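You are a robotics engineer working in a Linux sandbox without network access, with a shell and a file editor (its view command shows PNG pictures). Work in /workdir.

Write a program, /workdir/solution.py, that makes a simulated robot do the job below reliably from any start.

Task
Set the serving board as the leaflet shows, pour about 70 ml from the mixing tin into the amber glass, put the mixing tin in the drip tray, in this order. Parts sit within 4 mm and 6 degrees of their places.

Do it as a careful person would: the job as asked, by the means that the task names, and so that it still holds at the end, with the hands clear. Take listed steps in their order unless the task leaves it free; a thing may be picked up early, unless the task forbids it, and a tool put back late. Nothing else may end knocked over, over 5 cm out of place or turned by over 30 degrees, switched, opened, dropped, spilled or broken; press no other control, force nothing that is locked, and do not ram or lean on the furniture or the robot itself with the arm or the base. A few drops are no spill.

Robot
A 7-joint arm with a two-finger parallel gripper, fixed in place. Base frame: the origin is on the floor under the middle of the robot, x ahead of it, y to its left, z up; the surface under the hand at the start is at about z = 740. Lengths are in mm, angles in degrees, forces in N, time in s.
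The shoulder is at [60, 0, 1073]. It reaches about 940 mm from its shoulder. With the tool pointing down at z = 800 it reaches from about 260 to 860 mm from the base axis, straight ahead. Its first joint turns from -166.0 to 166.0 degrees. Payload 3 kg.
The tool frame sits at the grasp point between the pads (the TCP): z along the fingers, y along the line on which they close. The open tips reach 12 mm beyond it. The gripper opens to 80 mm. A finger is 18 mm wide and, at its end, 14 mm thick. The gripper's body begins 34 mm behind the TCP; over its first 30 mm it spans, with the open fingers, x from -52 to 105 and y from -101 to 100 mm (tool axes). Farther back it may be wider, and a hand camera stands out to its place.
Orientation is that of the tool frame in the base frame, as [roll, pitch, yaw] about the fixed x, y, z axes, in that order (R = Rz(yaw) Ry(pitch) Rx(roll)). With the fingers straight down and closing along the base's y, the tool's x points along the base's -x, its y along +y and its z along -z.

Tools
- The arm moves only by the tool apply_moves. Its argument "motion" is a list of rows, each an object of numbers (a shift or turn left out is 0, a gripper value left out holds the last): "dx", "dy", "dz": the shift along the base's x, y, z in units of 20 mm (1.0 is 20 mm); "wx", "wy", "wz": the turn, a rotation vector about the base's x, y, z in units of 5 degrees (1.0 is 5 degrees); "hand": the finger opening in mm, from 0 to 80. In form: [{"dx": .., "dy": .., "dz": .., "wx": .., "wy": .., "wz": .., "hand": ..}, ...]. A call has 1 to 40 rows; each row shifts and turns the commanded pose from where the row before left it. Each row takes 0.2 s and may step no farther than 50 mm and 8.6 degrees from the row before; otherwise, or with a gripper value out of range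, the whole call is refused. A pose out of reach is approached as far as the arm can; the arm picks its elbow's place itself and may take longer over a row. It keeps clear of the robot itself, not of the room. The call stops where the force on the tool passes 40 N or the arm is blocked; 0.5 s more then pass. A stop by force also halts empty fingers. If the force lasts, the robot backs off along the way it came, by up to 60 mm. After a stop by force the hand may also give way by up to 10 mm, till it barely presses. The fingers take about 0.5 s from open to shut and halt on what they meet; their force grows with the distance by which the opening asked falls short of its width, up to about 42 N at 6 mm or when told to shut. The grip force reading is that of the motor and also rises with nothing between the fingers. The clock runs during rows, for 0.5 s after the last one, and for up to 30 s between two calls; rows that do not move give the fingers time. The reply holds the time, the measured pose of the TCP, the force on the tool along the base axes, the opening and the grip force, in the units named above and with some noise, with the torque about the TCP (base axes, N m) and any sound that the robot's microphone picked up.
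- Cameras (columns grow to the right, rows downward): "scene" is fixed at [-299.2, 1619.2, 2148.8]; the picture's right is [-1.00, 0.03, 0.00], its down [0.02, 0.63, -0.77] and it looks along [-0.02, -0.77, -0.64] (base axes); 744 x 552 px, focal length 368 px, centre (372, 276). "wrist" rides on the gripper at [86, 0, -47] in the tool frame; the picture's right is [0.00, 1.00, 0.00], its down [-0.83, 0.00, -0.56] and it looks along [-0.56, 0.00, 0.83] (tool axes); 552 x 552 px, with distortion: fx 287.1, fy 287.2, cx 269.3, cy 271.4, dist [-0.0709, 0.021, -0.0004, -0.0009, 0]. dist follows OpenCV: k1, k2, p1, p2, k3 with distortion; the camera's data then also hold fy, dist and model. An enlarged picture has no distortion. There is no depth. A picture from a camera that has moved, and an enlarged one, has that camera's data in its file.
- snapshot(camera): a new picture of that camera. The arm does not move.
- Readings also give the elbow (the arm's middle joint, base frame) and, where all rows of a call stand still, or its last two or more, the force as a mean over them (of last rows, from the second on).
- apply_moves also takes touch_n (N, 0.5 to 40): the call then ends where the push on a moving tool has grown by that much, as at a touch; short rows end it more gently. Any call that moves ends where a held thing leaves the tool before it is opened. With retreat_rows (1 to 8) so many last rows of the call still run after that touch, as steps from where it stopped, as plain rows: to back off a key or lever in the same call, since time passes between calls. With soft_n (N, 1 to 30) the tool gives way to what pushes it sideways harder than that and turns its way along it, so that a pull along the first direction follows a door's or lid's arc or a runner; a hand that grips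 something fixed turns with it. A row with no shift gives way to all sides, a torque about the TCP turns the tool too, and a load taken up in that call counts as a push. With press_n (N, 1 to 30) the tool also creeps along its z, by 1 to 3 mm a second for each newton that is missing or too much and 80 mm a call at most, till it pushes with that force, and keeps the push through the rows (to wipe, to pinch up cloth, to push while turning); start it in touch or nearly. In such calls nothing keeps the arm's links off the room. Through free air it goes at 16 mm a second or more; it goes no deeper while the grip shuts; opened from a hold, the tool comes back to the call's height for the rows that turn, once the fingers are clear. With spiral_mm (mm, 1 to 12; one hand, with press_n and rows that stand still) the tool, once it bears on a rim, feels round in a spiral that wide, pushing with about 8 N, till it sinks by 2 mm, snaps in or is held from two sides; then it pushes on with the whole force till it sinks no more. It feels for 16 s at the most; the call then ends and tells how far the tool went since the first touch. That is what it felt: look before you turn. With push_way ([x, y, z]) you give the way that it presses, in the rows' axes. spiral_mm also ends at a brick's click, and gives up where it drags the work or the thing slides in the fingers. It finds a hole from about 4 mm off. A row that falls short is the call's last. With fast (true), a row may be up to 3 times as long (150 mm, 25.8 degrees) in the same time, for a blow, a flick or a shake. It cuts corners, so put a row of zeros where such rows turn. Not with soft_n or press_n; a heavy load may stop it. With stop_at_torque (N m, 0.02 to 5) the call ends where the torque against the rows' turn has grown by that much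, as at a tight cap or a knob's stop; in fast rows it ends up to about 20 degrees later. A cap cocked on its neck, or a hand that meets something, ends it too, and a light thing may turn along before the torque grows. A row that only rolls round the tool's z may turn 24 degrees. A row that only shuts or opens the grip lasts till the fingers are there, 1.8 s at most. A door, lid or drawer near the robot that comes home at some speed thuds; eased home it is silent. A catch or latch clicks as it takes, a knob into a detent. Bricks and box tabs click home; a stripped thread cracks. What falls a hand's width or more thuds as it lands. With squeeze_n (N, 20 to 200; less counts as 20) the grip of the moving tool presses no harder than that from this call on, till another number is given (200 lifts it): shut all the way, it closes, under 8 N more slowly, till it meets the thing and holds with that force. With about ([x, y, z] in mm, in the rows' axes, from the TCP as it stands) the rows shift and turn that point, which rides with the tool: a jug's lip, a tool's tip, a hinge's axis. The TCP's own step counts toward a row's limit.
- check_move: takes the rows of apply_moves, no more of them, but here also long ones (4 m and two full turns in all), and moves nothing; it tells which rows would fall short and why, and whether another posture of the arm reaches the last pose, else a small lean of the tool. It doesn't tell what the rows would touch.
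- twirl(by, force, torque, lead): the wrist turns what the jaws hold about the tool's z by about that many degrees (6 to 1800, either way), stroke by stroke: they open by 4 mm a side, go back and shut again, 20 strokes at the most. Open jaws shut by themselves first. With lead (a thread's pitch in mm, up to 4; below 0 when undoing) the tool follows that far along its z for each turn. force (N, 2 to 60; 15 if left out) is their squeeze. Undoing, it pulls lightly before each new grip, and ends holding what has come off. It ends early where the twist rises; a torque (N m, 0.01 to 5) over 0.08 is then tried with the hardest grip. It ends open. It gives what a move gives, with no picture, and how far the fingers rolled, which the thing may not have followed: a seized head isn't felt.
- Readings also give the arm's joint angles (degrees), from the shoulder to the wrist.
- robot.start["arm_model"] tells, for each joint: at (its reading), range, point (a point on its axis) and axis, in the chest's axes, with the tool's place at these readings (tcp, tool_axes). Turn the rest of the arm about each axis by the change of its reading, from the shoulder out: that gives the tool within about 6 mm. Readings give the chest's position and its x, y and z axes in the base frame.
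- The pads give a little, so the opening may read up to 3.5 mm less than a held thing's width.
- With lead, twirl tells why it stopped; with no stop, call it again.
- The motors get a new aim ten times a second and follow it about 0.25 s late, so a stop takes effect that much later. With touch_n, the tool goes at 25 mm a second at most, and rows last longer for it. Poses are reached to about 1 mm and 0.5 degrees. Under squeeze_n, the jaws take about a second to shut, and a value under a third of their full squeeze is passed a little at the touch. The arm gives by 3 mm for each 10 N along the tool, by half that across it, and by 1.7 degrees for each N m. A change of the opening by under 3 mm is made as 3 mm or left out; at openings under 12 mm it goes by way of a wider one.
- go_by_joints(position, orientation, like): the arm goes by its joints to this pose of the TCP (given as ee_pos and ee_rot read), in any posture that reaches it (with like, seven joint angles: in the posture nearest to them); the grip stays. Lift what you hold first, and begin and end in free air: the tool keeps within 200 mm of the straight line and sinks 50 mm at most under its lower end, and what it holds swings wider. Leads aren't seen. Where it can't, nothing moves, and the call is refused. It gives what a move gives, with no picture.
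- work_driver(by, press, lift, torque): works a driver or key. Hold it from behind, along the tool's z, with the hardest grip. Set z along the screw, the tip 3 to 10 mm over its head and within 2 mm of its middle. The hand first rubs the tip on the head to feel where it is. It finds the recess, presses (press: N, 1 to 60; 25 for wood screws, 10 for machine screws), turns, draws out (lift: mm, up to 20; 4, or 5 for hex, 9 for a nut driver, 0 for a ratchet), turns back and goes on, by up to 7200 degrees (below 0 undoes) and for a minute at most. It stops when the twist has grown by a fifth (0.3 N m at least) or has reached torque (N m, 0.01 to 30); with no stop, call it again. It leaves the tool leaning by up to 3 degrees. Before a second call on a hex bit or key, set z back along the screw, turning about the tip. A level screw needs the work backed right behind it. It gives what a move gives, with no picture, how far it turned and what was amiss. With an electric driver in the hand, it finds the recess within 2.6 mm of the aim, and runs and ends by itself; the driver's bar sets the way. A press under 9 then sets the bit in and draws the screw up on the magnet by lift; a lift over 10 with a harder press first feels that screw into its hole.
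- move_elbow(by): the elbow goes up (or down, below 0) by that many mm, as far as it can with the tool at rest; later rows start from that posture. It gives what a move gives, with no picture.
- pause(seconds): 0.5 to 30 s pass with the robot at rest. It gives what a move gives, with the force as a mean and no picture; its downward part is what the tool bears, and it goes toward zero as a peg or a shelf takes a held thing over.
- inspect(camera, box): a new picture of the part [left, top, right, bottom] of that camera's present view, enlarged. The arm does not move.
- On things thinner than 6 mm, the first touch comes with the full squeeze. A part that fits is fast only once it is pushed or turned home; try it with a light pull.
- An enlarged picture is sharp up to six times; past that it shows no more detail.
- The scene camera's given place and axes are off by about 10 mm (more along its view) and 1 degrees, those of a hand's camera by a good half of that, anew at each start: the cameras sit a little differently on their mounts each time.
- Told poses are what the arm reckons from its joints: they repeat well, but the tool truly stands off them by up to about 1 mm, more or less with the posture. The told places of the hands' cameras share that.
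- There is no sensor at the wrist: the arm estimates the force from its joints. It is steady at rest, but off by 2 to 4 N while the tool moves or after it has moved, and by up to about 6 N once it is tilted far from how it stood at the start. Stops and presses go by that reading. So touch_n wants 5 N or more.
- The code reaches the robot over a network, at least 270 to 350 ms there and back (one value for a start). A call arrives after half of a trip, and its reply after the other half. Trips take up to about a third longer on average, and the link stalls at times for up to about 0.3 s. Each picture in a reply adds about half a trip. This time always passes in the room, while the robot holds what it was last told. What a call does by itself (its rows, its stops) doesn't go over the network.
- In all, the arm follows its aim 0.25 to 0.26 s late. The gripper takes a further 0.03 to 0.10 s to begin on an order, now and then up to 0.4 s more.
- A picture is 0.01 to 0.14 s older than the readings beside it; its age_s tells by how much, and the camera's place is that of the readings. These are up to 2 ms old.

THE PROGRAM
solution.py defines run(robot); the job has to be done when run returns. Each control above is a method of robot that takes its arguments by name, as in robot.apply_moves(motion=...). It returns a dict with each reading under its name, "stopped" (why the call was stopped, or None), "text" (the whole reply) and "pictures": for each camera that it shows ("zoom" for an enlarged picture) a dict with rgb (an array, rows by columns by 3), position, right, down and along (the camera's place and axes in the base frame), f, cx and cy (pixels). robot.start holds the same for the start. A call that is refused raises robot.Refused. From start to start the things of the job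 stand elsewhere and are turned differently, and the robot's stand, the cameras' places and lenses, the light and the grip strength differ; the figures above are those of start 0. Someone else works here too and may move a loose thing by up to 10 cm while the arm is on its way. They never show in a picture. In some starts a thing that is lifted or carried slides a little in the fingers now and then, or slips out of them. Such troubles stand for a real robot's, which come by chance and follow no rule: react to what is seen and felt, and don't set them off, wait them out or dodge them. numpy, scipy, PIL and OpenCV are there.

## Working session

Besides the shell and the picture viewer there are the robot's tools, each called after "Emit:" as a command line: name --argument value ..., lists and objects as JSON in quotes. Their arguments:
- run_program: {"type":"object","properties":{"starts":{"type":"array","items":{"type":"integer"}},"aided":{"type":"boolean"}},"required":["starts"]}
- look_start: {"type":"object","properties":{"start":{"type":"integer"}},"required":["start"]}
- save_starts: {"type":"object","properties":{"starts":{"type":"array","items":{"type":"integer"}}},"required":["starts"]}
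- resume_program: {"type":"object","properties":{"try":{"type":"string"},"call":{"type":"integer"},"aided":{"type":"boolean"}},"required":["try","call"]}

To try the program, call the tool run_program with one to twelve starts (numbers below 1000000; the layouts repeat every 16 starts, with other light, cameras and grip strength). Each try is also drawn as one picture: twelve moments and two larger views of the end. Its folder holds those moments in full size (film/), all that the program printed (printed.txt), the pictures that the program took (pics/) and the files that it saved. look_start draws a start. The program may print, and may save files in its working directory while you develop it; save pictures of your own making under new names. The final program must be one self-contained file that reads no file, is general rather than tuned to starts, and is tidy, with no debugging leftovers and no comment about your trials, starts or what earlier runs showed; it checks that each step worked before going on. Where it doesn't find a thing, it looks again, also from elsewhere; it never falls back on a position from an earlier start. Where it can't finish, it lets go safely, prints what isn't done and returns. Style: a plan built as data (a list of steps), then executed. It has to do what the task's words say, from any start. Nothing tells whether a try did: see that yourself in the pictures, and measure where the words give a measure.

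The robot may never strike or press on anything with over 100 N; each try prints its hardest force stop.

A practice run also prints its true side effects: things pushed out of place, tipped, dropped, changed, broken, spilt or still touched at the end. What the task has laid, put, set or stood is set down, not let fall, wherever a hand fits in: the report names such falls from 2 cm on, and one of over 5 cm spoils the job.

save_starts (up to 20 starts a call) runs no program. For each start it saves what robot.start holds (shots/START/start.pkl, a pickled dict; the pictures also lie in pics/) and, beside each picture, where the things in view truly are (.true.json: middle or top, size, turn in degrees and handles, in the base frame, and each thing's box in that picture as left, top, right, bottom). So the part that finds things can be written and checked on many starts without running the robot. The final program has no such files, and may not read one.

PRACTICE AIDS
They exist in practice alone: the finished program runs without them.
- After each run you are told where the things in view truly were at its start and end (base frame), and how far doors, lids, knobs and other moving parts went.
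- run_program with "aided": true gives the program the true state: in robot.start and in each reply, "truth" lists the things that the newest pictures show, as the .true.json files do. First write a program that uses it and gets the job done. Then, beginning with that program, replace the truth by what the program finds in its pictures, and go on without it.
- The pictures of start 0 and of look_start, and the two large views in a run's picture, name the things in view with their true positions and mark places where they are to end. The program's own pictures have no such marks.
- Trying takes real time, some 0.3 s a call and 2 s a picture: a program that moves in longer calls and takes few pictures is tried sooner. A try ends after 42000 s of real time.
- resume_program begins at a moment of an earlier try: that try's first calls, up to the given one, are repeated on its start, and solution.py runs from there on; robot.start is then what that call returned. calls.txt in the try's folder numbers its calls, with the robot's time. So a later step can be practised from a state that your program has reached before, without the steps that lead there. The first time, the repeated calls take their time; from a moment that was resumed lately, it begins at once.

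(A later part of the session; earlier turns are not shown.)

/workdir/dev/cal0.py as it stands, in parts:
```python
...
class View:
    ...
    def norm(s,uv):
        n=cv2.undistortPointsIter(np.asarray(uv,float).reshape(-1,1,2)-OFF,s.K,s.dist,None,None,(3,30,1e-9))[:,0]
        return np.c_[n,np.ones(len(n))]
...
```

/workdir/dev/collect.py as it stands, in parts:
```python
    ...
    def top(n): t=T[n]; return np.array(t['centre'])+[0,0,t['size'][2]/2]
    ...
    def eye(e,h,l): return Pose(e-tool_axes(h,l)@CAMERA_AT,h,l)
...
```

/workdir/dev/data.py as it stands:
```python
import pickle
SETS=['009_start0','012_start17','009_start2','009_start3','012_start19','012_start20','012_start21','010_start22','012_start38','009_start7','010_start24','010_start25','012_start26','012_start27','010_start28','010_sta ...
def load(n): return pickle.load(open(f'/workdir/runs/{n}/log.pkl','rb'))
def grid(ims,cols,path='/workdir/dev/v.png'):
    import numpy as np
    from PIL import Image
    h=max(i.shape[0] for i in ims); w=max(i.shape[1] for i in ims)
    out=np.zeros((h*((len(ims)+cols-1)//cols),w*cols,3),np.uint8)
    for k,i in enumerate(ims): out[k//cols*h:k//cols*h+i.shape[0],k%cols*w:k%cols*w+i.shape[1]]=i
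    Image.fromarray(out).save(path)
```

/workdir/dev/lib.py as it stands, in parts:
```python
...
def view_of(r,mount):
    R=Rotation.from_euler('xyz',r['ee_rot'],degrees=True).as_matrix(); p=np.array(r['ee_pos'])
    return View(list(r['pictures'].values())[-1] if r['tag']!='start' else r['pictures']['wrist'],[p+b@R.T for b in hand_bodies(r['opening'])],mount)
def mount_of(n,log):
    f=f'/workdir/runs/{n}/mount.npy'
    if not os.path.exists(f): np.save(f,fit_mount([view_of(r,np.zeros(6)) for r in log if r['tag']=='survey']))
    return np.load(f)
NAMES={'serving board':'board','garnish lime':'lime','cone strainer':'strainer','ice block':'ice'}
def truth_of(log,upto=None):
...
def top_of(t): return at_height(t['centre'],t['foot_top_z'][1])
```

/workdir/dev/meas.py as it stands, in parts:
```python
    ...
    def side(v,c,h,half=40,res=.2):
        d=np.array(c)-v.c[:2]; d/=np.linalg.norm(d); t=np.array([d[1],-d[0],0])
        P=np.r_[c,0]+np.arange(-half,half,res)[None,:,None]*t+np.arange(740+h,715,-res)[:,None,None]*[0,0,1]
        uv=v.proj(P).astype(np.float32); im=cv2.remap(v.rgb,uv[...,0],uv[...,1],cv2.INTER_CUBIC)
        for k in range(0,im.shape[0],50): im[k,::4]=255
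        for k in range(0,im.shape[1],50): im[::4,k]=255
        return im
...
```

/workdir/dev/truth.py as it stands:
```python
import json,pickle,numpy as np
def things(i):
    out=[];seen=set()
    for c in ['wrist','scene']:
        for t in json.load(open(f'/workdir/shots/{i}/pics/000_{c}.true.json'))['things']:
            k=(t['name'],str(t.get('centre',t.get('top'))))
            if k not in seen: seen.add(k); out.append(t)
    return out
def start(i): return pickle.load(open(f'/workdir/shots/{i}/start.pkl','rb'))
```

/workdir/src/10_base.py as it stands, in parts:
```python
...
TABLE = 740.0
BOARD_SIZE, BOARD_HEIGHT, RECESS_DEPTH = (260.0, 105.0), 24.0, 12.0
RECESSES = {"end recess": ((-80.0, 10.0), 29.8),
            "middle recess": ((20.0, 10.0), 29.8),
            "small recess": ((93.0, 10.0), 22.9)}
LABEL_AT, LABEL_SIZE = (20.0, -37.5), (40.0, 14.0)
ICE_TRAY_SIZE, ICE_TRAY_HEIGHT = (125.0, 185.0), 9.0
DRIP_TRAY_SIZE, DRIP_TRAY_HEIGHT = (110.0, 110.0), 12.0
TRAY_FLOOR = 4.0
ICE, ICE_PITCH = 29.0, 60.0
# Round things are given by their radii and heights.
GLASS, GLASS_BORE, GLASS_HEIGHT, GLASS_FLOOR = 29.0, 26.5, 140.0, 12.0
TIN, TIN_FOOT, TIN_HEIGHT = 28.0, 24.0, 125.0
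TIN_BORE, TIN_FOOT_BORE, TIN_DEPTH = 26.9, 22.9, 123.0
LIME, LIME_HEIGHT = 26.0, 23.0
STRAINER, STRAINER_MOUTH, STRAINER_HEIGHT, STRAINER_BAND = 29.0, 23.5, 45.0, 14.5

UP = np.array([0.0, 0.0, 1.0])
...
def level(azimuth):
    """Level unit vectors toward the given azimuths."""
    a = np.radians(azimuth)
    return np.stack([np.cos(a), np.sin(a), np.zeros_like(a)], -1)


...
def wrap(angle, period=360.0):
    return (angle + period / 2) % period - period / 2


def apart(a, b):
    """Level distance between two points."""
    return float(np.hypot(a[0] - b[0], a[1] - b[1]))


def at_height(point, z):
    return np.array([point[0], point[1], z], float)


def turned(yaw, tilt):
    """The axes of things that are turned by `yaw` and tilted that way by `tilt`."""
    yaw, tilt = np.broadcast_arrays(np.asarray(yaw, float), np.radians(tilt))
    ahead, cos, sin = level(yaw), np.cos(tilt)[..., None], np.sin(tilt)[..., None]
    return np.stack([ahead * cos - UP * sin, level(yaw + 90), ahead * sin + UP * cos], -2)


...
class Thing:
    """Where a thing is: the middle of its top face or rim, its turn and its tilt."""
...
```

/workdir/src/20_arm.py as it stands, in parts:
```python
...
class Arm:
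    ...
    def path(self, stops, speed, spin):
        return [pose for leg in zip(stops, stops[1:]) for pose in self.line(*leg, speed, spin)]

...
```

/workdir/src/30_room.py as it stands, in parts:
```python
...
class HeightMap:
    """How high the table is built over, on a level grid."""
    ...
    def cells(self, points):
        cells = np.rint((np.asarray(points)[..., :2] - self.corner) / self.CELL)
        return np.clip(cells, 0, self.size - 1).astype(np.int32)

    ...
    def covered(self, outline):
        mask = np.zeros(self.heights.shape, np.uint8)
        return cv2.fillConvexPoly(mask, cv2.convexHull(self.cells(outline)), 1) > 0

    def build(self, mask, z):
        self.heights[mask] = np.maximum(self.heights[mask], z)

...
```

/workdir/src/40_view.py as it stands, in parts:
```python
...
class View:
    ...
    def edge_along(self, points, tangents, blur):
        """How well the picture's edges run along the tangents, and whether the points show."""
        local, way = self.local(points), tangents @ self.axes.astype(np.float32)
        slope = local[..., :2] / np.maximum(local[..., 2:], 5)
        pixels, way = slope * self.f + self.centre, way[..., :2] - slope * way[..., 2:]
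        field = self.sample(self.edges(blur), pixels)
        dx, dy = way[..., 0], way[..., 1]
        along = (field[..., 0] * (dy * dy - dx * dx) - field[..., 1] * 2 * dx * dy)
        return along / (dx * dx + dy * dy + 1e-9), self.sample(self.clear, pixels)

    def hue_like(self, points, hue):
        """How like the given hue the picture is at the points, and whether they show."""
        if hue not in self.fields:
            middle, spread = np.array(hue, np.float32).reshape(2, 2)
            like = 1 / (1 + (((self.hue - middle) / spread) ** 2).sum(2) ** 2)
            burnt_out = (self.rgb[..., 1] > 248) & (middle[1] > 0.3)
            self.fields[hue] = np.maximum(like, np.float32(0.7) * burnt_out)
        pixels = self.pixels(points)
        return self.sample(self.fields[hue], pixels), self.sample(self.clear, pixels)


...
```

View /workdir/dev/v.png

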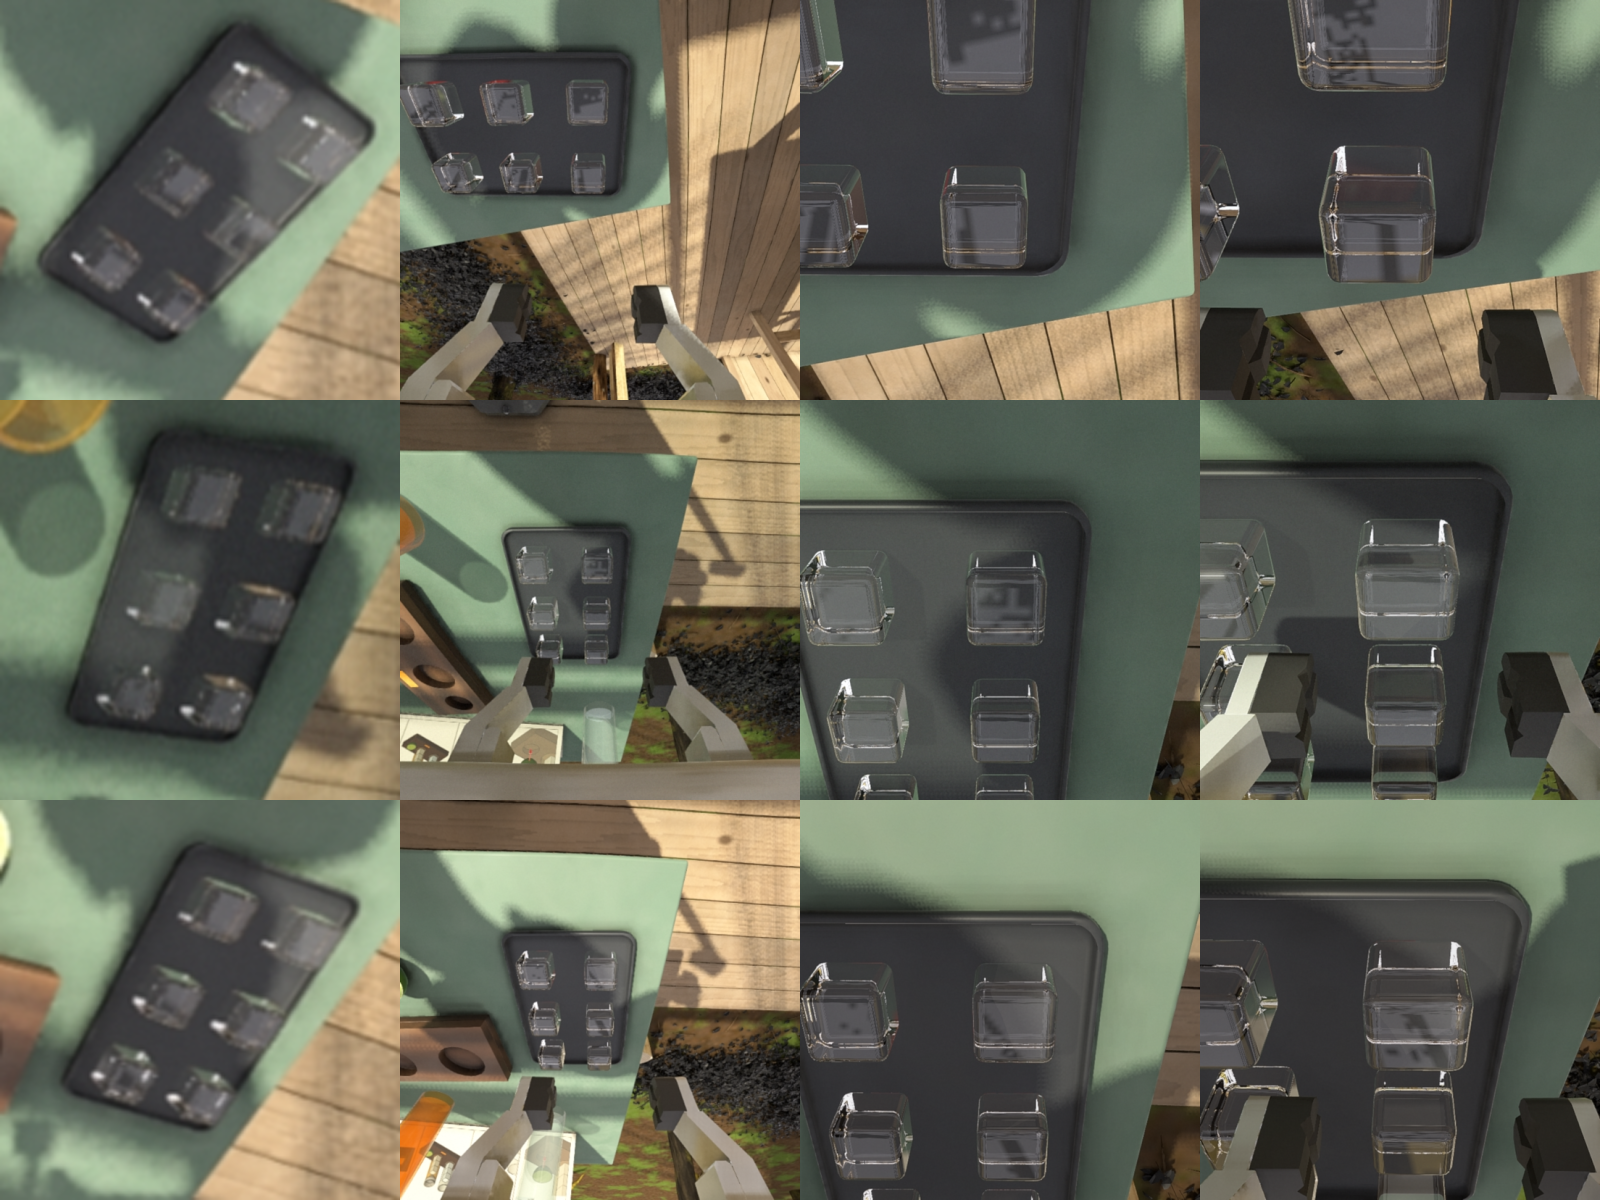

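```bash
cd /workdir && python - <<'E'
import re
s=open('src/10_base.py').read()
s=s.replace("STRAINER, STRAINER_MOUTH, STRAINER_HEIGHT, STRAINER_BAND = 29.0, 23.5, 45.0, 14.5",
"""STRAINER, STRAINER_HEIGHT, STRAINER_BAND = 29.1, 45.0, 14.5
REST, REST_BORE, REST_HEIGHT = 30.7, 26.0, 38.7""")
s=s.replace("ICE, ICE_PITCH = 29.0, 60.0","ICE, ICE_ROUNDING = 29.0, 2.5")
open('src/10_base.py','w').write(s)
E
cat > src/50_find.py <<'E'

# ---------------------------------------------------------------------------------------------
# Finding things
# ---------------------------------------------------------------------------------------------

def circle(radius, z=0.0, count=24, weight=1.0, at=(0.0, 0.0)):
    """A line of a thing: rows of a point, the tangent there, and the weight it has."""
    around = (np.arange(count) + 0.618 * radius) * 360.0 / count
    return np.c_[radius * level(around) + [*at, z], level(around + 90), np.full(count, weight)]


def rectangle(size, z=0.0, count=6, weight=1.0, at=(0.0, 0.0), share=0.8):
    sides, along = [], share * np.linspace(-1, 1, count)[:, None]
    for azimuth in (0.0, 90.0, 180.0, 270.0):
        points = (level(azimuth) + along * level(azimuth + 90)) * [*size, 0] / 2 + [*at, z]
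        sides.append(np.c_[points, np.tile([*level(azimuth + 90), weight], (count, 1))])
    return np.vstack(sides)


def cube_edges(side, middle):
    around = np.vstack([rectangle((side, side), z, 3, share=0.7) for z in (-side / 2, side / 2)])
    edges = np.vstack([around, around[around[:, 3] ** 2 > 0.5][:, [2, 1, 0, 5, 4, 3, 6]]])
    return edges + [0, 0, middle, 0, 0, 0, 0]


def patch(inner, outer, z=0.0):
    """Spots where a thing shows its hue, and spots around it where it does not."""
    return np.vstack([circle(inner / 2, z, 4), circle(inner, z, 6), circle(outer, z, 8, -0.5)])


def prism(*lines):
    return np.vstack(lines)[:, :3]


def block(size, height):
    return prism(*(rectangle(size, z, 2, share=1) for z in (0, -height)))


def weighed(views, poses, marks, read):
    """The weighted mean of what `read` finds at the marks, for each of a thing's poses.

    A pose is a row of x, y, z, yaw and tilt. Marks that do not show count a little against it.
    """
    result, weights = [], marks[:, 6].astype(np.float32)
    whole = np.maximum(weights, 0)
    for part in np.array_split(poses, len(poses) * len(marks) // 200000 + 1):
        axes = turned(part[:, 3], part[:, 4]).astype(np.float32)
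        points = part[:, None, :3].astype(np.float32) + marks[:, :3].astype(np.float32) @ axes
        tangents = marks[:, 3:6].astype(np.float32) @ axes
        found, shown = 0, 0
        for view in views:
            values, clear = read(view, points, tangents)
            found, shown = found + (values * clear) @ weights, shown + clear @ whole
        result.append(found / (0.8 * shown + 0.2 * len(views) * whole.sum()))
    return np.concatenate(result)


@dataclass
class Kind:
    """What a kind of thing looks like, in its own axes from the middle of its top.

    `body` holds the corners of its hull. `period` is the turn after which it looks the same again,
    and `toppled` the height of its top and its tilt when it lies on its side.
    """
    height: float
    body: np.ndarray
    lines: tuple
    spots: np.ndarray
    hue: tuple
    period: float = 0.0
    toppled: tuple = ()

    def edges_at(self, view, points, tangents, blur):
        return view.edge_along(points, tangents, blur)

    def line_score(self, views, poses, blur, rough=False):
        marks = self.lines[0][::2] if rough else np.vstack(self.lines)
        return weighed(views, poses, marks, lambda *where: self.edges_at(*where, blur))

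    def hue_score(self, views, poses):
        return 0.4 * weighed(views, poses, self.spots, lambda view, at, _: view.like(at, self.hue))


class ClearCube(Kind):
    """A clear cube with rounded edges, known by its outline and by the calm around that."""

    def edges_at(self, view, points, tangents, blur):
        normals = np.cross(tangents, points - view.eye.astype(np.float32))
        normals /= np.linalg.norm(normals, axis=-1, keepdims=True)
        facing = (normals * (points - points.mean(-2, keepdims=True))).sum(-1)
        normals *= np.sign(facing)[..., None]
        on, clear = view.edge_along(points + ICE_ROUNDING * normals, tangents, blur)
        beyond = view.edge_along(points + (ICE_ROUNDING + 2.5 * blur) * normals, tangents, blur)[0]
        return 1.5 * on - abs(beyond), clear * (abs(facing) > ICE / 2 - ICE_ROUNDING)


def glass(hue):
    return Kind(GLASS_HEIGHT, prism(circle(GLASS), circle(GLASS, -GLASS_HEIGHT)),
                (circle(GLASS), circle(GLASS_BORE)), patch(18, 75, -50), hue)


def tray(size, height, hue, period):
    lines = (rectangle(size, -1, 8), rectangle(np.subtract(size, 9), -3, 8, 0.3))
    spots = patch(0.4 * min(size), 0.75 * max(size))
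    return Kind(height, block(size, height), lines, spots, hue, period)


# Hues are log(red / green) and log(green / blue), followed by the spread of each.
TABLE_HUE, GREY = (-0.13, 0.17, 0.08, 0.13), (0.0, 0.01, 0.08, 0.11)
HOLLOW = Kind(BOARD_HEIGHT, None, (circle(RECESSES["end recess"][1]),), patch(20, 90),
              (0.19, 0.16, 0.1, 0.12))
KINDS = {
    "board": Kind(BOARD_HEIGHT, block(BOARD_SIZE, BOARD_HEIGHT),
                  (np.vstack([circle(radius, at=at) for at, radius in RECESSES.values()]),
                   rectangle(BOARD_SIZE, count=8), rectangle(LABEL_SIZE, count=3, at=LABEL_AT)),
                  np.vstack([rectangle((26, 5), count=2, at=LABEL_AT),
                             rectangle((64, 26), count=2, weight=-0.5, at=LABEL_AT)]),
                  (0.2, 0.7, 0.3, 0.4), 360.0),
    "drip tray": tray(DRIP_TRAY_SIZE, DRIP_TRAY_HEIGHT, (0.9, 0.06, 0.4, 0.25), 90.0),
    "ice tray": tray(ICE_TRAY_SIZE, ICE_TRAY_HEIGHT, GREY, 180.0),
    "amber glass": glass((0.33, 0.8, 0.25, 0.4)),
    "soda glass": glass((-0.07, 0.11, 0.1, 0.12)),
    "mixing tin": Kind(TIN_HEIGHT, prism(circle(TIN), circle(TIN_FOOT, -TIN_HEIGHT)),
                       (circle(TIN), circle(TIN_BORE)), patch(18, 75, -10), (0.03, 0.1, 0.07, 0.2)),
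    "lime": Kind(LIME_HEIGHT, prism(circle(LIME), circle(0.7 * LIME, -LIME_HEIGHT)),
                 (circle(LIME, count=36),), patch(19, 38), (-0.03, 0.45, 0.09, 0.25)),
    "strainer rest": Kind(REST_HEIGHT, prism(circle(REST), circle(REST + 3, -REST_HEIGHT)),
                          (circle(REST), circle(REST_BORE)), patch(14, 52, -6), GREY),
    "strainer": Kind(STRAINER_HEIGHT, prism(circle(STRAINER), circle(STRAINER, -STRAINER_BAND),
                                            circle(4.7, -STRAINER_HEIGHT)),
                     (circle(STRAINER), circle(26.2), circle(23.3, -3.0),
                      circle(STRAINER, -STRAINER_BAND, weight=0.4)),
                     patch(14, 48, -6), GREY, toppled=(31.7, 51.5)),
    "ice block": ClearCube(ICE, block((ICE, ICE), ICE),
                           (cube_edges(ICE - 2 * ICE_ROUNDING, -ICE / 2),), patch(9, 50), GREY, 90.0),
}


def spread(poses, *offsets):
    """Each pose with every mix of the offsets to x, y, z, yaw and tilt."""
    mixes = np.stack(np.meshgrid(*offsets, indexing="ij"), -1).reshape(-1, 5)
    return (np.reshape(poses, (-1, 1, 5)) + mixes).reshape(-1, 5)


def distinct(poses, scores, count, gap):
    """The best poses that lie at least `gap` apart."""
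    chosen, scores = [], scores.copy()
    while len(chosen) < count and len(scores) and scores.max() > -np.inf:
        chosen.append(poses[scores.argmax()])
        scores[np.hypot(*(poses[:, :2] - chosen[-1][:2]).T) < gap] = -np.inf
    return chosen


def refine(views, kind, pose, blurs=(2.0, 1.0), rise=False):
    """Shifts and turns a pose till the thing's lines lie best on the pictures' edges."""
    lever = np.radians(np.linalg.norm(kind.lines[0][:, :2], axis=1).max())
    free = np.array([1, 1, rise, bool(kind.period or pose[4]) / lever, 0])
    for blur in blurs:
        for step in (blur, blur / 2, blur / 4):
            for _ in range(4):
                near = spread(pose, *([0, -step * f, step * f] if f else [0] for f in free))
                scores = kind.line_score(views, near, blur)
                pose = near[scores.argmax()]
                if scores.argmax() == 0:
                    break
    score = scores.max() + kind.hue_score(views, pose[None])[0]
    return Thing(pose[:3], wrap(pose[3]), pose[4], float(score))


def candidates(views, kind, floor, count=5, blurs=(2.0, 1.0)):
    """The likeliest places of a thing that rests on one of the floor points, best first."""
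    things = []
    for height, tilt in [(kind.height, 0.0), kind.toppled][:1 + bool(kind.toppled)]:
        poses = np.c_[floor + height * UP, np.zeros((len(floor), 2))]
        hues, period = kind.hue_score(views, poses), 360.0 if tilt else kind.period
        if period:
            keep = np.argsort(-hues)[:1500]
            yaws = np.arange(0, period, 15.0 if tilt else 6.0)
            poses, hues = spread(poses[keep], 0, 0, 0, yaws, tilt), np.repeat(hues[keep], len(yaws))
        scores = kind.line_score(views, poses, blurs[0], rough=True) + hues
        starts = distinct(poses, scores, count, 5 * blurs[0])
        things += [refine(views, kind, pose, blurs) for pose in starts]
    return sorted(things, key=lambda thing: -thing.score)


def find_board(views, floor):
    """The board, by trying each round hollow as one of its large recesses."""
    kind, poses = KINDS["board"], []
    yaws = np.arange(0, 360, 2.0)
    for hollow in candidates(views, HOLLOW, floor, 8):
        for name in ("end recess", "middle recess"):
            tops = hollow.top - np.r_[RECESSES[name][0], 0] @ turned(yaws, 0.0)
            poses.append(np.c_[tops, yaws, 0 * yaws])
    poses = np.vstack(poses)
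    scores = kind.line_score(views, poses, 2.0) + kind.hue_score(views, poses)
    return refine(views, kind, poses[scores.argmax()])


def table_points(middle, radius, pitch=3.0):
    ticks = np.arange(-radius, radius + pitch, pitch)
    offsets = np.stack(np.meshgrid(ticks, ticks, 0.0), -1).reshape(-1, 3)
    return at_height(middle, TABLE) + offsets[np.linalg.norm(offsets, axis=1) <= radius]
E
python - <<'E'
s=open('/workdir/src/40_view.py').read()
s=s.replace('''        """How well the picture's edges run along the tangents, and whether the points show."""
        local, way = self.local(points), tangents @ self.axes.astype(np.float32)
''','''        """How well edges run along the tangents, within `blur` mm, and whether the points show."""
        local, way = self.local(points), tangents @ self.axes.astype(np.float32)
        blur = blur * self.f / np.linalg.norm(local[len(local) // 2, 0])
''').replace("def hue_like(","def like(")
open('/workdir/src/40_view.py','w').write(s)
E
cat > dev/find2.py <<'E'
import sys; sys.path.insert(0,'/workdir/dev')
from lib import *
def floor_of(T,mid,rad,pitch=3.):
    fl=table_points(mid,rad,pitch)
    for k in ('drip tray','ice tray'):
        t=T[k]; loc=(fl-np.array(t['centre']))@turned(t['yaw'],0.).T
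        fl[(abs(loc[:,:2])<np.array(t['size'][:2])/2).all(1),2]+=4
    return fl
def one(n):
    log=load(n); m=mount_of(n,log); V=[view_of(r,m) for r in log if r['tag']=='survey']; T,ice=truth_of(log,11); out=f'{n[4:]:8}'
    fl=floor_of(T,T['board']['centre'],430); t0=time.time()
    for k in ('strainer rest','strainer'):
        c=candidates(V,KINDS[k],fl); P=np.array(T[k]['centre'])
        out+=f"| {k[-4:]} t{T[k]['tilt']} "
        for x in c[:4]:
            mid=x.points([0,0,-KINDS[k].height/2]); who=min(T,key=lambda q:apart(T[q]['centre'],mid))
            out+=f"{x.score:.2f}{'T' if x.tilt else ''}:{who[:2]+who[-1]}{apart(T[who]['centre'],mid):.0f} "
    out+=f'{time.time()-t0:.0f}s\n    ice '; t0=time.time()
    c=candidates(V,KINDS['ice block'],floor_of(T,T['ice tray']['centre'],200),16)
    for x in c[:10]:
        t=min(ice,key=lambda t:apart(t['centre'],x.top)); out+=f"{x.score:.2f}:{apart(t['centre'],x.top):.0f}/{wrap(x.yaw-t['yaw'],90):.0f} "
    return out+f'{time.time()-t0:.0f}s'
if __name__=='__main__':
    from multiprocessing import Pool
    cv2.setNumThreads(1)
    with Pool(2) as p:
        for o in p.imap(one,[s for s in SETS if len(sys.argv)<2 or any(s.endswith('start'+a) for a in sys.argv[1:])]): print(o,flush=True)
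E
OMP_NUM_THREADS=1 OPENBLAS_NUM_THREADS=1 python dev/find2.py
```

```text
start0  | rest t0 1.23:stt0 1.23:stt0 1.23:stt0 1.23:stt0 | iner t51 1.09:stt2 1.09:stt2 1.09:stt2 1.09:stt2 3s
    ice 0.70:1/-1 0.69:1/-1 0.69:1/-1 0.64:3/-2 0.64:3/-2 0.64:4/-1 0.64:3/-2 0.63:2/-1 0.60:3/-1 0.58:2/3 1s
start17 | rest t0 1.22:stt2 1.22:stt2 1.10:str1 1.10:str1 | iner t0 1.14:str2 1.14:str2 1.14:str2 1.09:stt1 3s
    ice 0.69:3/-1 0.68:1/-0 0.68:1/-0 0.68:1/-0 0.66:3/2 0.62:3/2 0.62:2/1 0.59:3/-1 0.34:12/-7 0.30:15/9 1s
start2  | rest t0 1.17:str1 1.17:str1 1.17:str1 1.17:str1 | iner t0 1.20:str1 1.20:str1 1.20:str1 1.20:str1 3s
    ice 0.65:1/0 0.65:1/0 0.62:1/0 0.60:1/0 0.60:1/1 0.59:1/-2 0.59:1/-2 0.54:2/0 0.49:0/-4 0.48:0/-4 1s
start3  | rest t0 1.28:str2 1.28:str2 1.28:str2 1.28:str2 | iner t0 1.27:str2 1.27:str2 1.27:str2 1.27:str2 3s
    ice 0.64:1/-2 0.64:1/-2 0.64:2/-3 0.63:1/-5 0.63:3/1 0.63:3/-0 0.62:3/6 0.62:3/6 0.54:2/-1 0.54:2/-1 1s
start19 | rest t0 1.27:str1 1.27:str1 1.27:str1 1.27:str1 | iner t0 1.27:str0 1.27:str0 1.27:str0 1.27:str0 3s
    ice 0.72:1/-0 0.70:1/0 0.68:1/-1 0.68:1/-5 0.67:1/-0 0.67:1/0 0.62:2/1 0.61:2/1 0.57:1/-4 0.41:81/40 1s
start20 | rest t0 1.21:str2 1.21:str2 1.21:str2 1.21:str2 | iner t0 1.26:str2 1.26:str2 1.26:str2 0.98T:str21 3s
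    ice 0.78:2/-1 0.78:2/-0 0.71:2/-0 0.71:3/-2 0.71:3/-2 0.71:3/-3 0.71:3/-2 0.69:2/2 0.68:3/1 0.68:3/1 1s
start21 | rest t0 1.28:stt2 1.28:stt2 1.28:stt2 1.28:stt2 | iner t0 1.20:str2 1.20:str2 1.16:stt1 1.16:stt1 3s
    ice 0.77:1/-1 0.77:1/-1 0.77:1/-2 0.67:2/-3 0.67:2/-3 0.67:1/-4 0.67:1/-4 0.66:1/-1 0.66:1/-1 0.64:1/-0 1s
start22 | rest t0 1.22:stt1 1.22:stt1 1.22:stt1 1.22:stt1 | iner t0 1.10:str1 1.10:str1 1.08:stt1 1.08:stt1 3s
    ice 0.73:2/-0 0.73:2/-1 0.73:2/-0 0.68:2/3 0.68:2/3 0.66:2/1 0.66:3/-2 0.66:3/-2 0.65:1/-0 0.65:1/-0 1s
start38 | rest t0 1.18:stt1 1.18:stt1 1.18:stt1 1.07:str3 | iner t0 1.10:str2 1.10:str2 1.10:str2 1.03:stt3 3s
    ice 0.79:1/-0 0.79:1/-0 0.79:1/-0 0.70:1/3 0.70:1/3 0.70:1/3 0.69:1/-0 0.69:1/0 0.68:0/5 0.68:1/5 1s
start7  | rest t0 1.13:stt2 1.13:stt2 1.13:stt2 1.13:stt2 | iner t52 1.05T:str1 0.98:stt3 0.98:stt3 0.98:stt3 3s
    ice 0.74:2/-0 0.74:2/-0 0.71:2/-3 0.68:3/-2 0.68:3/-3 0.68:1/-1 0.68:1/-2 0.66:1/-0 0.66:1/-0 0.63:3/-1 1s
start24 | rest t0 1.29:str2 1.29:str2 1.29:str2 1.29:str2 | iner t0 1.29:str1 1.29:str1 1.29:str1 1.29:str1 3s
    ice 0.77:2/-1 0.77:2/-1 0.77:2/-0 0.73:1/-3 0.73:1/-3 0.72:1/-2 0.72:1/-1 0.70:0/3 0.70:0/2 0.68:1/-1 1s
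start25 | rest t0 1.26:stt0 1.26:stt0 1.26:str1 1.26:str1 | iner t0 1.27:str1 1.27:str1 1.27:str1 1.10:stt3 3s
    ice 0.81:1/2 0.81:1/2 0.69:1/1 0.66:1/2 0.66:1/2 0.65:0/3 0.63:1/-2 0.63:1/-2 0.54:1/2 0.54:1/2 1s
start26 | rest t0 1.25:str2 1.25:str2 1.25:str2 1.25:str2 | iner t0 1.24:str1 1.24:str1 1.24:str1 1.24:str1 3s
    ice 0.76:1/-0 0.76:1/0 0.75:1/-1 0.75:1/-1 0.66:3/0 0.66:3/0 0.66:1/4 0.64:1/2 0.64:1/3 0.63:2/4 1s
start27 | rest t0 1.22:str1 1.22:str1 1.22:str1 1.05:stt2 | iner t0 1.23:str1 1.23:str1 1.23:str1 0.93:stt1 3s
    ice 0.71:2/-5 0.66:2/-0 0.66:2/-0 0.64:2/-0 0.64:2/-0 0.64:1/1 0.64:1/1 0.63:3/2 0.57:2/-3 0.57:2/-3 1s
start28 | rest t0 1.24:str1 1.24:str1 1.24:str1 1.16:stt1 | iner t0 1.24:str0 1.24:str0 1.24:str0 1.04:stt2 3s
    ice 0.73:0/-3 0.68:1/-1 0.68:1/-1 0.67:2/-1 0.67:2/-1 0.63:1/-2 0.62:2/1 0.62:2/1 0.60:2/2 0.36:12/43 1s
start29 | rest t0 1.19:stt1 1.19:stt1 1.19:stt1 1.06:str2 | iner t0 1.11:str2 1.11:str2 1.03:stt3 1.03:stt3 3s
    ice 0.67:0/-3 0.67:0/-3 0.60:0/-1 0.55:2/1 0.55:0/-1 0.55:2/1 0.54:2/1 0.54:2/1 0.52:1/2 0.41:3/17 1s
start30 | rest t0 1.16:stt1 1.16:stt1 1.16:stt1 0.74:str8 | iner t52 0.98:stt2 0.98:stt2 0.98:stt2 0.85T:str1 3s
    ice 0.65:1/-1 0.65:1/-1 0.64:2/0 0.64:2/-0 0.63:1/1 0.62:1/3 0.62:1/3 0.62:1/3 0.59:1/0 0.59:1/0 1s
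start31 | rest t0 1.27:str0 1.27:str0 1.27:str0 1.27:stt2 | iner t0 1.26:str2 1.26:str2 1.16:stt3 1.16:stt3 3s
    ice 0.64:1/-1 0.64:1/0 0.64:1/0 0.64:1/-2 0.64:1/-2 0.62:1/-2 0.62:1/-2 0.60:1/-1 0.55:2/-3 0.55:2/-3 1s
```

```bash
cd /workdir && python - <<'E'
s=open('/workdir/src/50_find.py').read()
s=s.replace('''        starts = distinct(poses, scores, count, 5 * blurs[0])
        things += [refine(views, kind, pose, blurs) for pose in starts]
    return sorted(things, key=lambda thing: -thing.score)
''','''        starts = distinct(poses, scores, count, 7 * blurs[0])
        things += [refine(views, kind, pose, blurs) for pose in starts]
    things.sort(key=lambda thing: -thing.score)
    return [thing for rank, thing in enumerate(things)
            if all(apart(thing.top, better.top) > 10 for better in things[:rank])]
''')
open('/workdir/src/50_find.py','w').write(s)
E
cat > dev/find3.py <<'E'
import sys; sys.path.insert(0,'/workdir/dev')
from lib import *
from find2 import floor_of
KS=['soda glass','amber glass','mixing tin','lime','strainer','strainer rest','ice block']
def one(n):
    log=load(n); m=mount_of(n,log); T,ice=truth_of(log,11); rows=[]
    for r in log:
        if not r['tag'].endswith(('far','near')): continue
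        name,where=r['tag'].rsplit(' ',1); v=view_of(r,m); k='ice block' if name=='ice' else name
        ts=[t for t in r['truth'] if NAMES.get(t['name'],t['name'])==name]
        if not ts: rows.append((n,k,where,'notruth')); continue
        t=min(ts,key=lambda t:apart(t['centre'],r['ee_pos']))
        res={}
        for q in KS:
            t0=time.time(); c=candidates([v],KINDS[q],floor_of(T,np.array(t['centre'])+[3,-2,0],26,1.5),3,(1.0,.5))[0]
            res[q]=(c.score,c.points([0,0,-KINDS[q].height/2])[:2]-t['centre'][:2],wrap(c.yaw-t['yaw'],90),c.tilt,t['tilt'],time.time()-t0)
        c=candidates([v],KINDS[k],floor_of(T,np.array(t['centre'])+60*level(np.random.rand()*360),20,1.5),3,(1.0,.5))[0]
        rows.append((n,k,where,res,c.score))
    return rows
if __name__=='__main__':
    from multiprocessing import Pool
    cv2.setNumThreads(1)
    with Pool(2) as p: R=sum(p.map(one,SETS),[])
    print([r for r in R if r[3]=='notruth']); R=[r for r in R if r[3]!='notruth']
    np.set_printoptions(precision=2)
    for k in KS:
        for w in ('far','near'):
            S=[r for r in R if r[1]==k and r[2]==w]
            if not S: continue
            sc=np.array([r[3][k][0] for r in S]); e=np.array([np.hypot(*r[3][k][1]) for r in S])
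            print(k,w,len(S),'score',np.sort(sc)[[0,1,len(S)//2,-1]],'err',np.sort(e)[[len(S)//2,-2,-1]],'yaw',np.abs([r[3][k][2] for r in S]).max().round(1) if k=='ice block' else '','beside',np.sort([r[4] for r in S])[-2:],'t',round(S[0][3][k][5],2))
            print('     others there:',{q[:4]+q[-2:]:round(max(r[3][q][0] for r in S),2) for q in KS if q!=k})
    for r in R:
        if r[1]=='strainer': print(r[0],r[2],f"{r[3]['strainer'][0]:.2f} rest {r[3]['strainer rest'][0]:.2f}",r[3]['strainer'][1],r[3]['strainer'][3:5])
E
time OMP_NUM_THREADS=1 OPENBLAS_NUM_THREADS=1 python dev/find3.py
```

```text
[]
soda glass far 18 score [1.   1.01 1.12 1.28] err [0.95 2.14 3.21] yaw  beside [0.5  0.62] t 0.12
     others there: {'ambess': 0.93, 'mixiin': 0.9, 'limeme': 0.89, 'straer': 0.72, 'strast': 0.62, 'ice ck': 0.74}
soda glass near 17 score [0.93 0.96 1.08 1.21] err [0.84 2.14 2.18] yaw  beside [0.61 0.65] t 0.15
     others there: {'ambess': 0.9, 'mixiin': 0.8, 'limeme': 0.88, 'straer': 0.7, 'strast': 0.6, 'ice ck': 0.72}
amber glass far 16 score [1.   1.01 1.04 1.14] err [1.12 2.02 2.56] yaw  beside [0.62 0.63] t 0.06
     others there: {'sodass': 0.77, 'mixiin': 0.79, 'limeme': 0.85, 'straer': 0.52, 'strast': 0.4, 'ice ck': 0.39}
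amber glass near 16 score [0.69 0.9  1.03 1.16] err [1.19 4.32 4.59] yaw  beside [0.6  0.67] t 0.02
     others there: {'sodass': 0.78, 'mixiin': 0.51, 'limeme': 0.84, 'straer': 0.35, 'strast': 0.3, 'ice ck': 0.4}
mixing tin far 18 score [1.14 1.15 1.32 1.39] err [0.73 1.78 1.86] yaw  beside [0.46 0.53] t 0.02
     others there: {'sodass': 0.59, 'ambess': 0.64, 'limeme': 0.75, 'straer': 0.62, 'strast': 0.63, 'ice ck': 0.45}
mixing tin near 18 score [1.09 1.2  1.37 1.41] err [0.76 2.25 3.32] yaw  beside [0.67 0.68] t 0.02
     others there: {'sodass': 0.68, 'ambess': 0.44, 'limeme': 0.64, 'straer': 0.51, 'strast': 0.41, 'ice ck': 0.56}
lime far 17 score [1.39 1.39 1.44 1.48] err [0.79 1.91 2.68] yaw  beside [0.34 0.34] t 0.06
     others there: {'sodass': 0.64, 'ambess': 0.48, 'mixiin': 0.7, 'straer': 0.53, 'strast': 0.46, 'ice ck': 0.47}
lime near 17 score [1.29 1.37 1.43 1.48] err [0.95 2.37 2.85] yaw  beside [0.35 0.38] t 0.06
     others there: {'sodass': 0.29, 'ambess': 0.05, 'mixiin': 0.0, 'straer': 0.55, 'strast': 0.43, 'ice ck': 0.55}
strainer far 18 score [1.18 1.23 1.32 1.37] err [0.98 1.75 1.85] yaw  beside [0.55 0.64] t 0.07
     others there: {'sodass': 0.62, 'ambess': 0.47, 'mixiin': 0.66, 'limeme': 1.01, 'strast': 1.18, 'ice ck': 0.97}
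strainer near 18 score [1.13 1.14 1.23 1.32] err [1.26 2.4  2.77] yaw  beside [0.6  0.62] t 0.11
     others there: {'sodass': 0.46, 'ambess': 0.28, 'mixiin': 0.5, 'limeme': 0.78, 'strast': 1.11, 'ice ck': 0.84}
ice block far 54 score [1.12 1.12 1.35 1.47] err [0.84 2.85 4.48] yaw 1.4 beside [1.4  1.44] t 0.08
     others there: {'sodass': 0.62, 'ambess': 0.42, 'mixiin': 0.72, 'limeme': 0.52, 'straer': 0.89, 'strast': 0.73}
ice block near 53 score [0.82 0.96 1.31 1.51] err [ 0.9   3.06 13.36] yaw 4.9 beside [1.46 1.48] t 0.08
     others there: {'sodass': 0.25, 'ambess': 0.06, 'mixiin': 0.0, 'limeme': 0.5, 'straer': 0.77, 'strast': 0.76}
009_start0 far 1.23 rest 0.93 [ 0.49 -0.9 ] (np.float64(51.5), 51)
009_start0 near 1.30 rest 0.88 [ 1.02 -0.76] (np.float64(51.5), 51)
012_start17 far 1.28 rest 1.09 [-0.5  -0.25] (np.float64(0.0), 0)
012_start17 near 1.22 rest 0.98 [-0.25  0.12] (np.float64(0.0), 0)
009_start2 far 1.32 rest 1.11 [-0.75 -0.62] (np.float64(0.0), 0)
009_start2 near 1.13 rest 0.92 [-0.25 -1.75] (np.float64(0.0), 0)
009_start3 far 1.36 rest 1.16 [-1.5  0.5] (np.float64(0.0), 0)
009_start3 near 1.23 rest 1.05 [-1.88  0.25] (np.float64(0.0), 0)
012_start19 far 1.33 rest 1.08 [-0.25 -0.62] (np.float64(0.0), 0)
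012_start19 near 1.21 rest 0.98 [-0.12 -1.  ] (np.float64(0.0), 0)
012_start20 far 1.34 rest 1.14 [ 0.38 -1.38] (np.float64(0.0), 0)
012_start20 near 1.25 rest 1.04 [ 0.75 -2.  ] (np.float64(0.0), 0)
012_start21 far 1.31 rest 1.10 [-0.12 -0.25] (np.float64(0.0), 0)
012_start21 near 1.25 rest 1.03 [-0.38  0.12] (np.float64(0.0), 0)
010_start22 far 1.30 rest 1.11 [ 0.   -0.12] (np.float64(0.0), 0)
010_start22 near 1.21 rest 0.90 [ 0.12 -0.75] (np.float64(0.0), 0)
012_start38 far 1.30 rest 1.12 [1.75 0.12] (np.float64(0.0), 0)
012_start38 near 1.17 rest 0.84 [ 2. -1.] (np.float64(0.0), 0)
009_start7 far 1.18 rest 0.61 [0.29 0.55] (np.float64(51.5), 52)
009_start7 near 1.17 rest 0.51 [0.14 0.69] (np.float64(51.5), 52)
010_start24 far 1.33 rest 1.12 [ 0.25 -0.5 ] (np.float64(0.0), 0)
010_start24 near 1.18 rest 0.38 [-1.08 -2.55] (np.float64(51.5), 51)
010_start25 far 1.33 rest 1.12 [0.  0.5] (np.float64(0.0), 0)
010_start25 near 1.32 rest 1.02 [-0.25  0.62] (np.float64(0.0), 0)
012_start26 far 1.37 rest 1.17 [ 0.25 -1.  ] (np.float64(0.0), 0)
012_start26 near 1.31 rest 1.09 [-0.12 -1.25] (np.float64(0.0), 0)
012_start27 far 1.24 rest 0.94 [0.5  0.38] (np.float64(0.0), 0)
012_start27 near 1.14 rest 0.90 [0.25 0.62] (np.float64(0.0), 0)
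010_start28 far 1.30 rest 1.07 [-1.12 -0.75] (np.float64(0.0), 0)
010_start28 near 1.22 rest 1.11 [-1.38 -1.38] (np.float64(0.0), 0)
010_start29 far 1.32 rest 1.11 [-0.62  0.88] (np.float64(0.0), 0)
010_start29 near 1.31 rest 0.94 [-0.88  0.75] (np.float64(0.0), 0)
010_start30 far 1.29 rest 0.91 [0.41 0.17] (np.float64(51.5), 52)
010_start30 near 1.32 rest 1.06 [0.39 0.37] (np.float64(51.5), 52)
012_start31 far 1.34 rest 1.18 [-0.88 -1.62] (np.float64(0.0), 0)
012_start31 near 1.26 rest 1.07 [-0.38 -2.38] (np.float64(0.0), 0)
real	1m12.815s
user	2m22.258s
sys	0m1.616s
```

```bash
cd /workdir
cat > dev/t1.py <<'E'
import sys; sys.path.insert(0,'/workdir/dev')
from lib import *
log=load('006_start1'); print([(i,r['tag']) for i,r in enumerate(log)])
want=['soda glass lifted','soda glass over','soda glass hover','soda glass placed','amber glass lifted','amber glass over','ice lifted','ice over','ice placed','lime lifted','strainer lifted','strainer over']
ims=[]
for w in want:
    r=[r for r in log if r['tag']==w][0]; ims.append(cv2.resize(list(r['pictures'].values())[-1]['rgb'],(400,400),interpolation=cv2.INTER_AREA))
grid(ims,4)
E
python dev/t1.py
```

```text
[(0, 'survey'), (1, 'survey'), (2, 'survey'), (3, 'survey'), (4, 'survey'), (5, 'survey'), (6, 'soda glass far'), (7, 'soda glass near'), (8, 'soda glass grip'), (9, 'soda glass lifted'), (10, 'soda glass over'), (11, 'soda glass hover'), (12, 'soda glass placed'), (13, 'amber glass far'), (14, 'amber glass near'), (15, 'amber glass grip'), (16, 'amber glass lifted'), (17, 'amber glass over'), (18, 'amber glass hover'), (19, 'amber glass placed'), (20, 'ice far'), (21, 'ice near'), (22, 'ice grip'), (23, 'ice lifted'), (24, 'ice over'), (25, 'ice placed'), (26, 'ice far'), (27, 'ice near'), (28, 'ice grip'), (29, 'ice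 lifted'), (30, 'ice over'), (31, 'ice placed'), (32, 'ice far'), (33, 'ice near'), (34, 'ice grip'), (35, 'ice lifted'), (36, 'ice over'), (37, 'ice placed'), (38, 'ice far'), (39, 'ice near'), (40, 'ice grip'), (41, 'ice lifted'), (42, 'ice over'), (43, 'ice placed'), (44, 'ice far'), (45, 'ice near'), (46, 'ice grip'), (47, 'ice lifted'), (48, 'ice over'), (49, 'ice placed'), (50, 'ice far'), (51, 'ice near'), (52, 'ice grip'), (53, 'ice lifted'), (54, 'ice over'), (55, 'ice placed'), (56, 'lime far'), (57, 'lime near'), (58, 'lime grip'), (59, 'lime lifted'), (60, 'lime over'), (61, 'lime placed'), (62, 'strainer far'), (63, 'strainer near'), (64, 'strainer grip'), (65, 'strainer lifted'), (66, 'strainer over'), (67, 'strainer placed'), (68, 'tin above'), (69, 'mixing tin far'), (70, 'mixing tin near'), (71, 'mixing tin grip')]
```

View /workdir/dev/v.png

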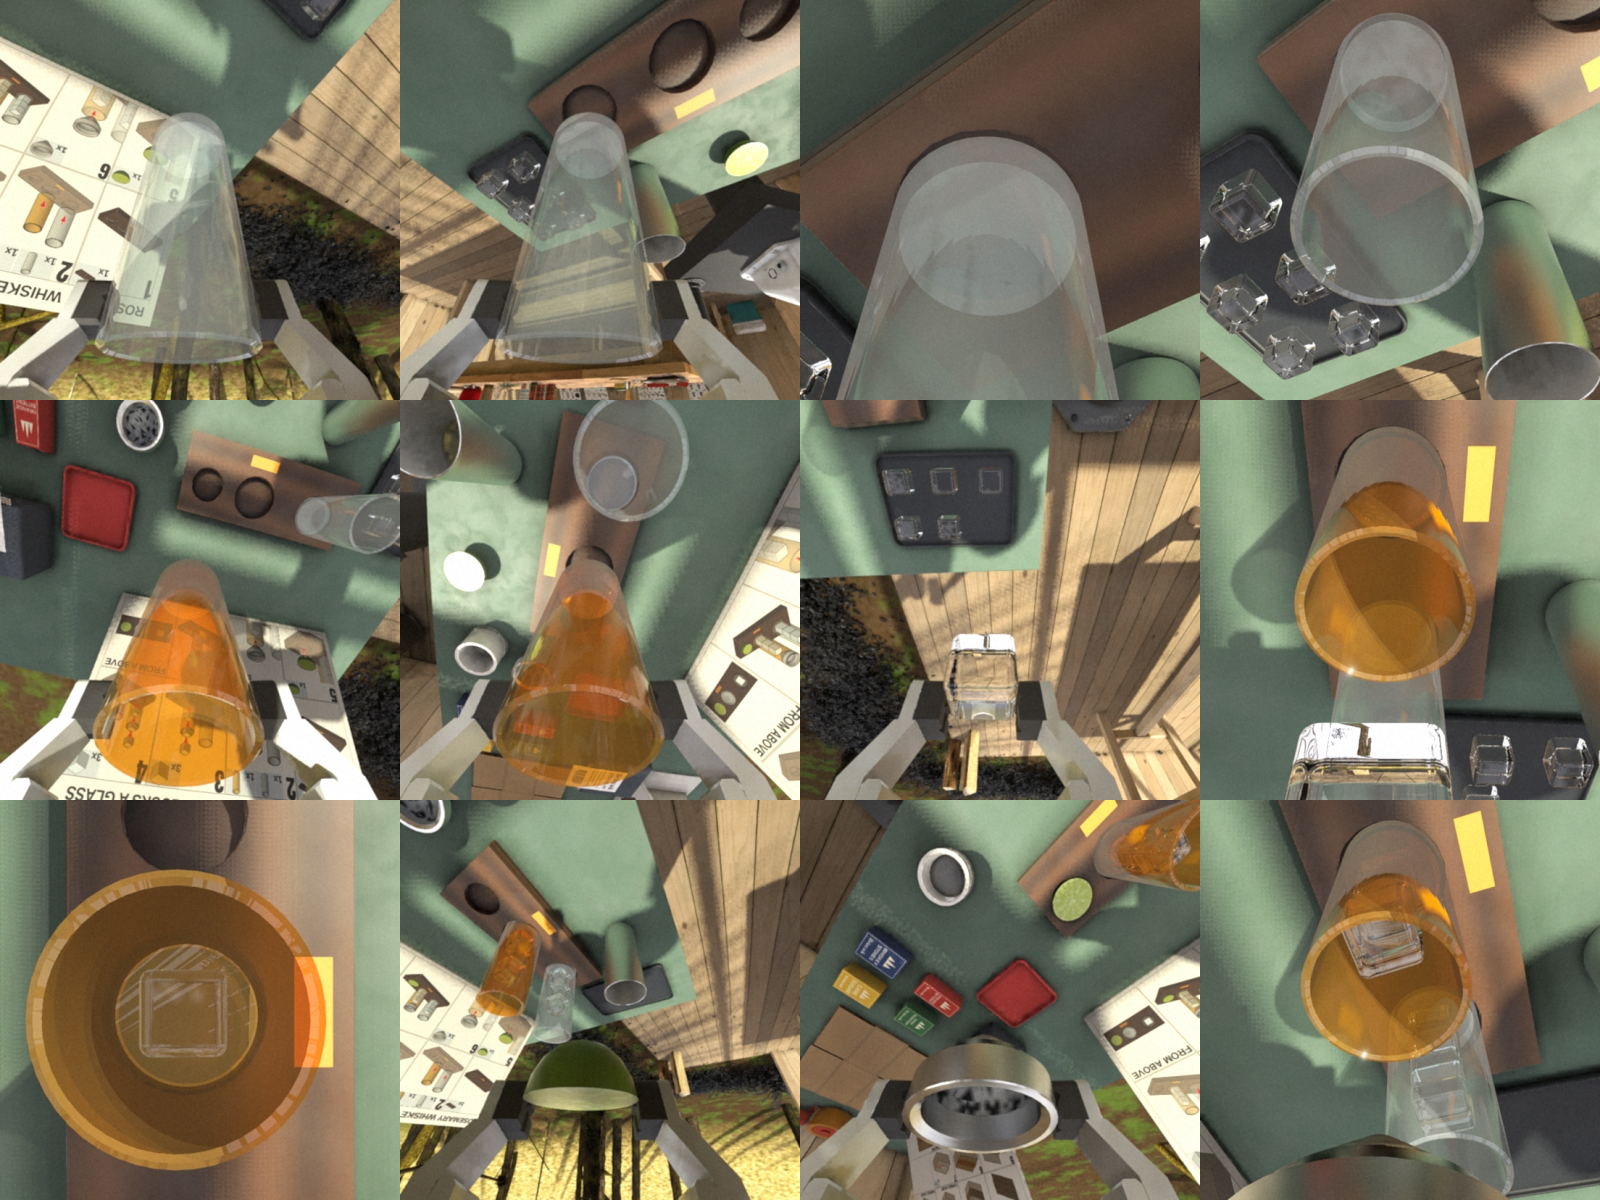

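```bash
cd /workdir && cat > dev/carve_test.py <<'E'
import sys; sys.path.insert(0,'/workdir/dev')
from lib import *
def carve(views, middle, known):
    clutter = HeightMap(middle)
    def bare(points):
        return sum(np.prod(view.like(points, TABLE_HUE), 0) > 0.6 for view in views)
    votes = bare(clutter.points(TABLE))
    plain = cv2.morphologyEx((votes >= 2).astype(np.uint8), cv2.MORPH_OPEN, np.ones((5, 5)))
    _, regions, sizes, _ = cv2.connectedComponentsWithStats(plain)
    table = regions == 1 + sizes[1:, cv2.CC_STAT_AREA].argmax()
    solid = clutter.covered(clutter.points(TABLE)[table]) & (votes == 0)
    for body in known:
        solid &= ~(cv2.dilate(clutter.covered(body).astype(np.uint8), np.ones((7, 7)))>0)
    solid = cv2.morphologyEx(solid.astype(np.uint8), cv2.MORPH_OPEN, np.ones((4, 4))) > 0
    for low, high in ((0, 12), (12, 24), (24, 36), (36, 50), (50, 65), (65, 80),(80,110),(110,160),(160,270)):
        solid[solid] = bare(clutter.points(TABLE + low)[solid]) == 0
        clutter.build(solid, TABLE + high)
    return clutter,votes
ims=[]
for n in [SETS[int(a)] for a in sys.argv[1:]]:
    log=load(n); m=mount_of(n,log); V=[view_of(r,m) for r in log if r['tag'] in('survey','sweep')]; T,ice=truth_of(log,11)
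    known=[Thing(top_of(t),t['yaw']).points(KINDS[k].body) for k,t in T.items() if k in KINDS]+[Thing(top_of(t),t['yaw']).points(KINDS['ice block'].body) for t in ice]
    t0=time.time(); H,votes=carve(V,T['board']['centre'],known); print(n,time.time()-t0)
    im=cv2.applyColorMap(np.clip((H.heights-740)*2,0,255).astype(np.uint8),cv2.COLORMAP_TURBO)[...,::-1].copy(); im[H.heights==0]=0; im[(H.heights==0)&(votes>0)]=60
    for k,t in T.items():
        o=H.cells(Thing(np.array(t['centre']),t['yaw']).points(block(t['size'][:2],0)))
        cv2.polylines(im,[cv2.convexHull(o)],True,(255,255,255) if k not in KINDS else (255,0,255),1)
        if k not in KINDS: cv2.putText(im,f"{t['foot_top_z'][1]-740:.0f}",tuple(map(int,H.cells(t['centre'])-[8,-4])),0,.4,(255,255,255))
    ims.append(im[50:-50,50:-50])
grid(ims,3)
E
python dev/carve_test.py 0 1 3 9 11 14
```

```text
009_start0 0.4220767021179199
012_start17 0.3200831413269043
009_start3 0.34423398971557617
009_start7 0.3474600315093994
010_start25 0.33226895332336426
010_start28 0.373197078704834
```

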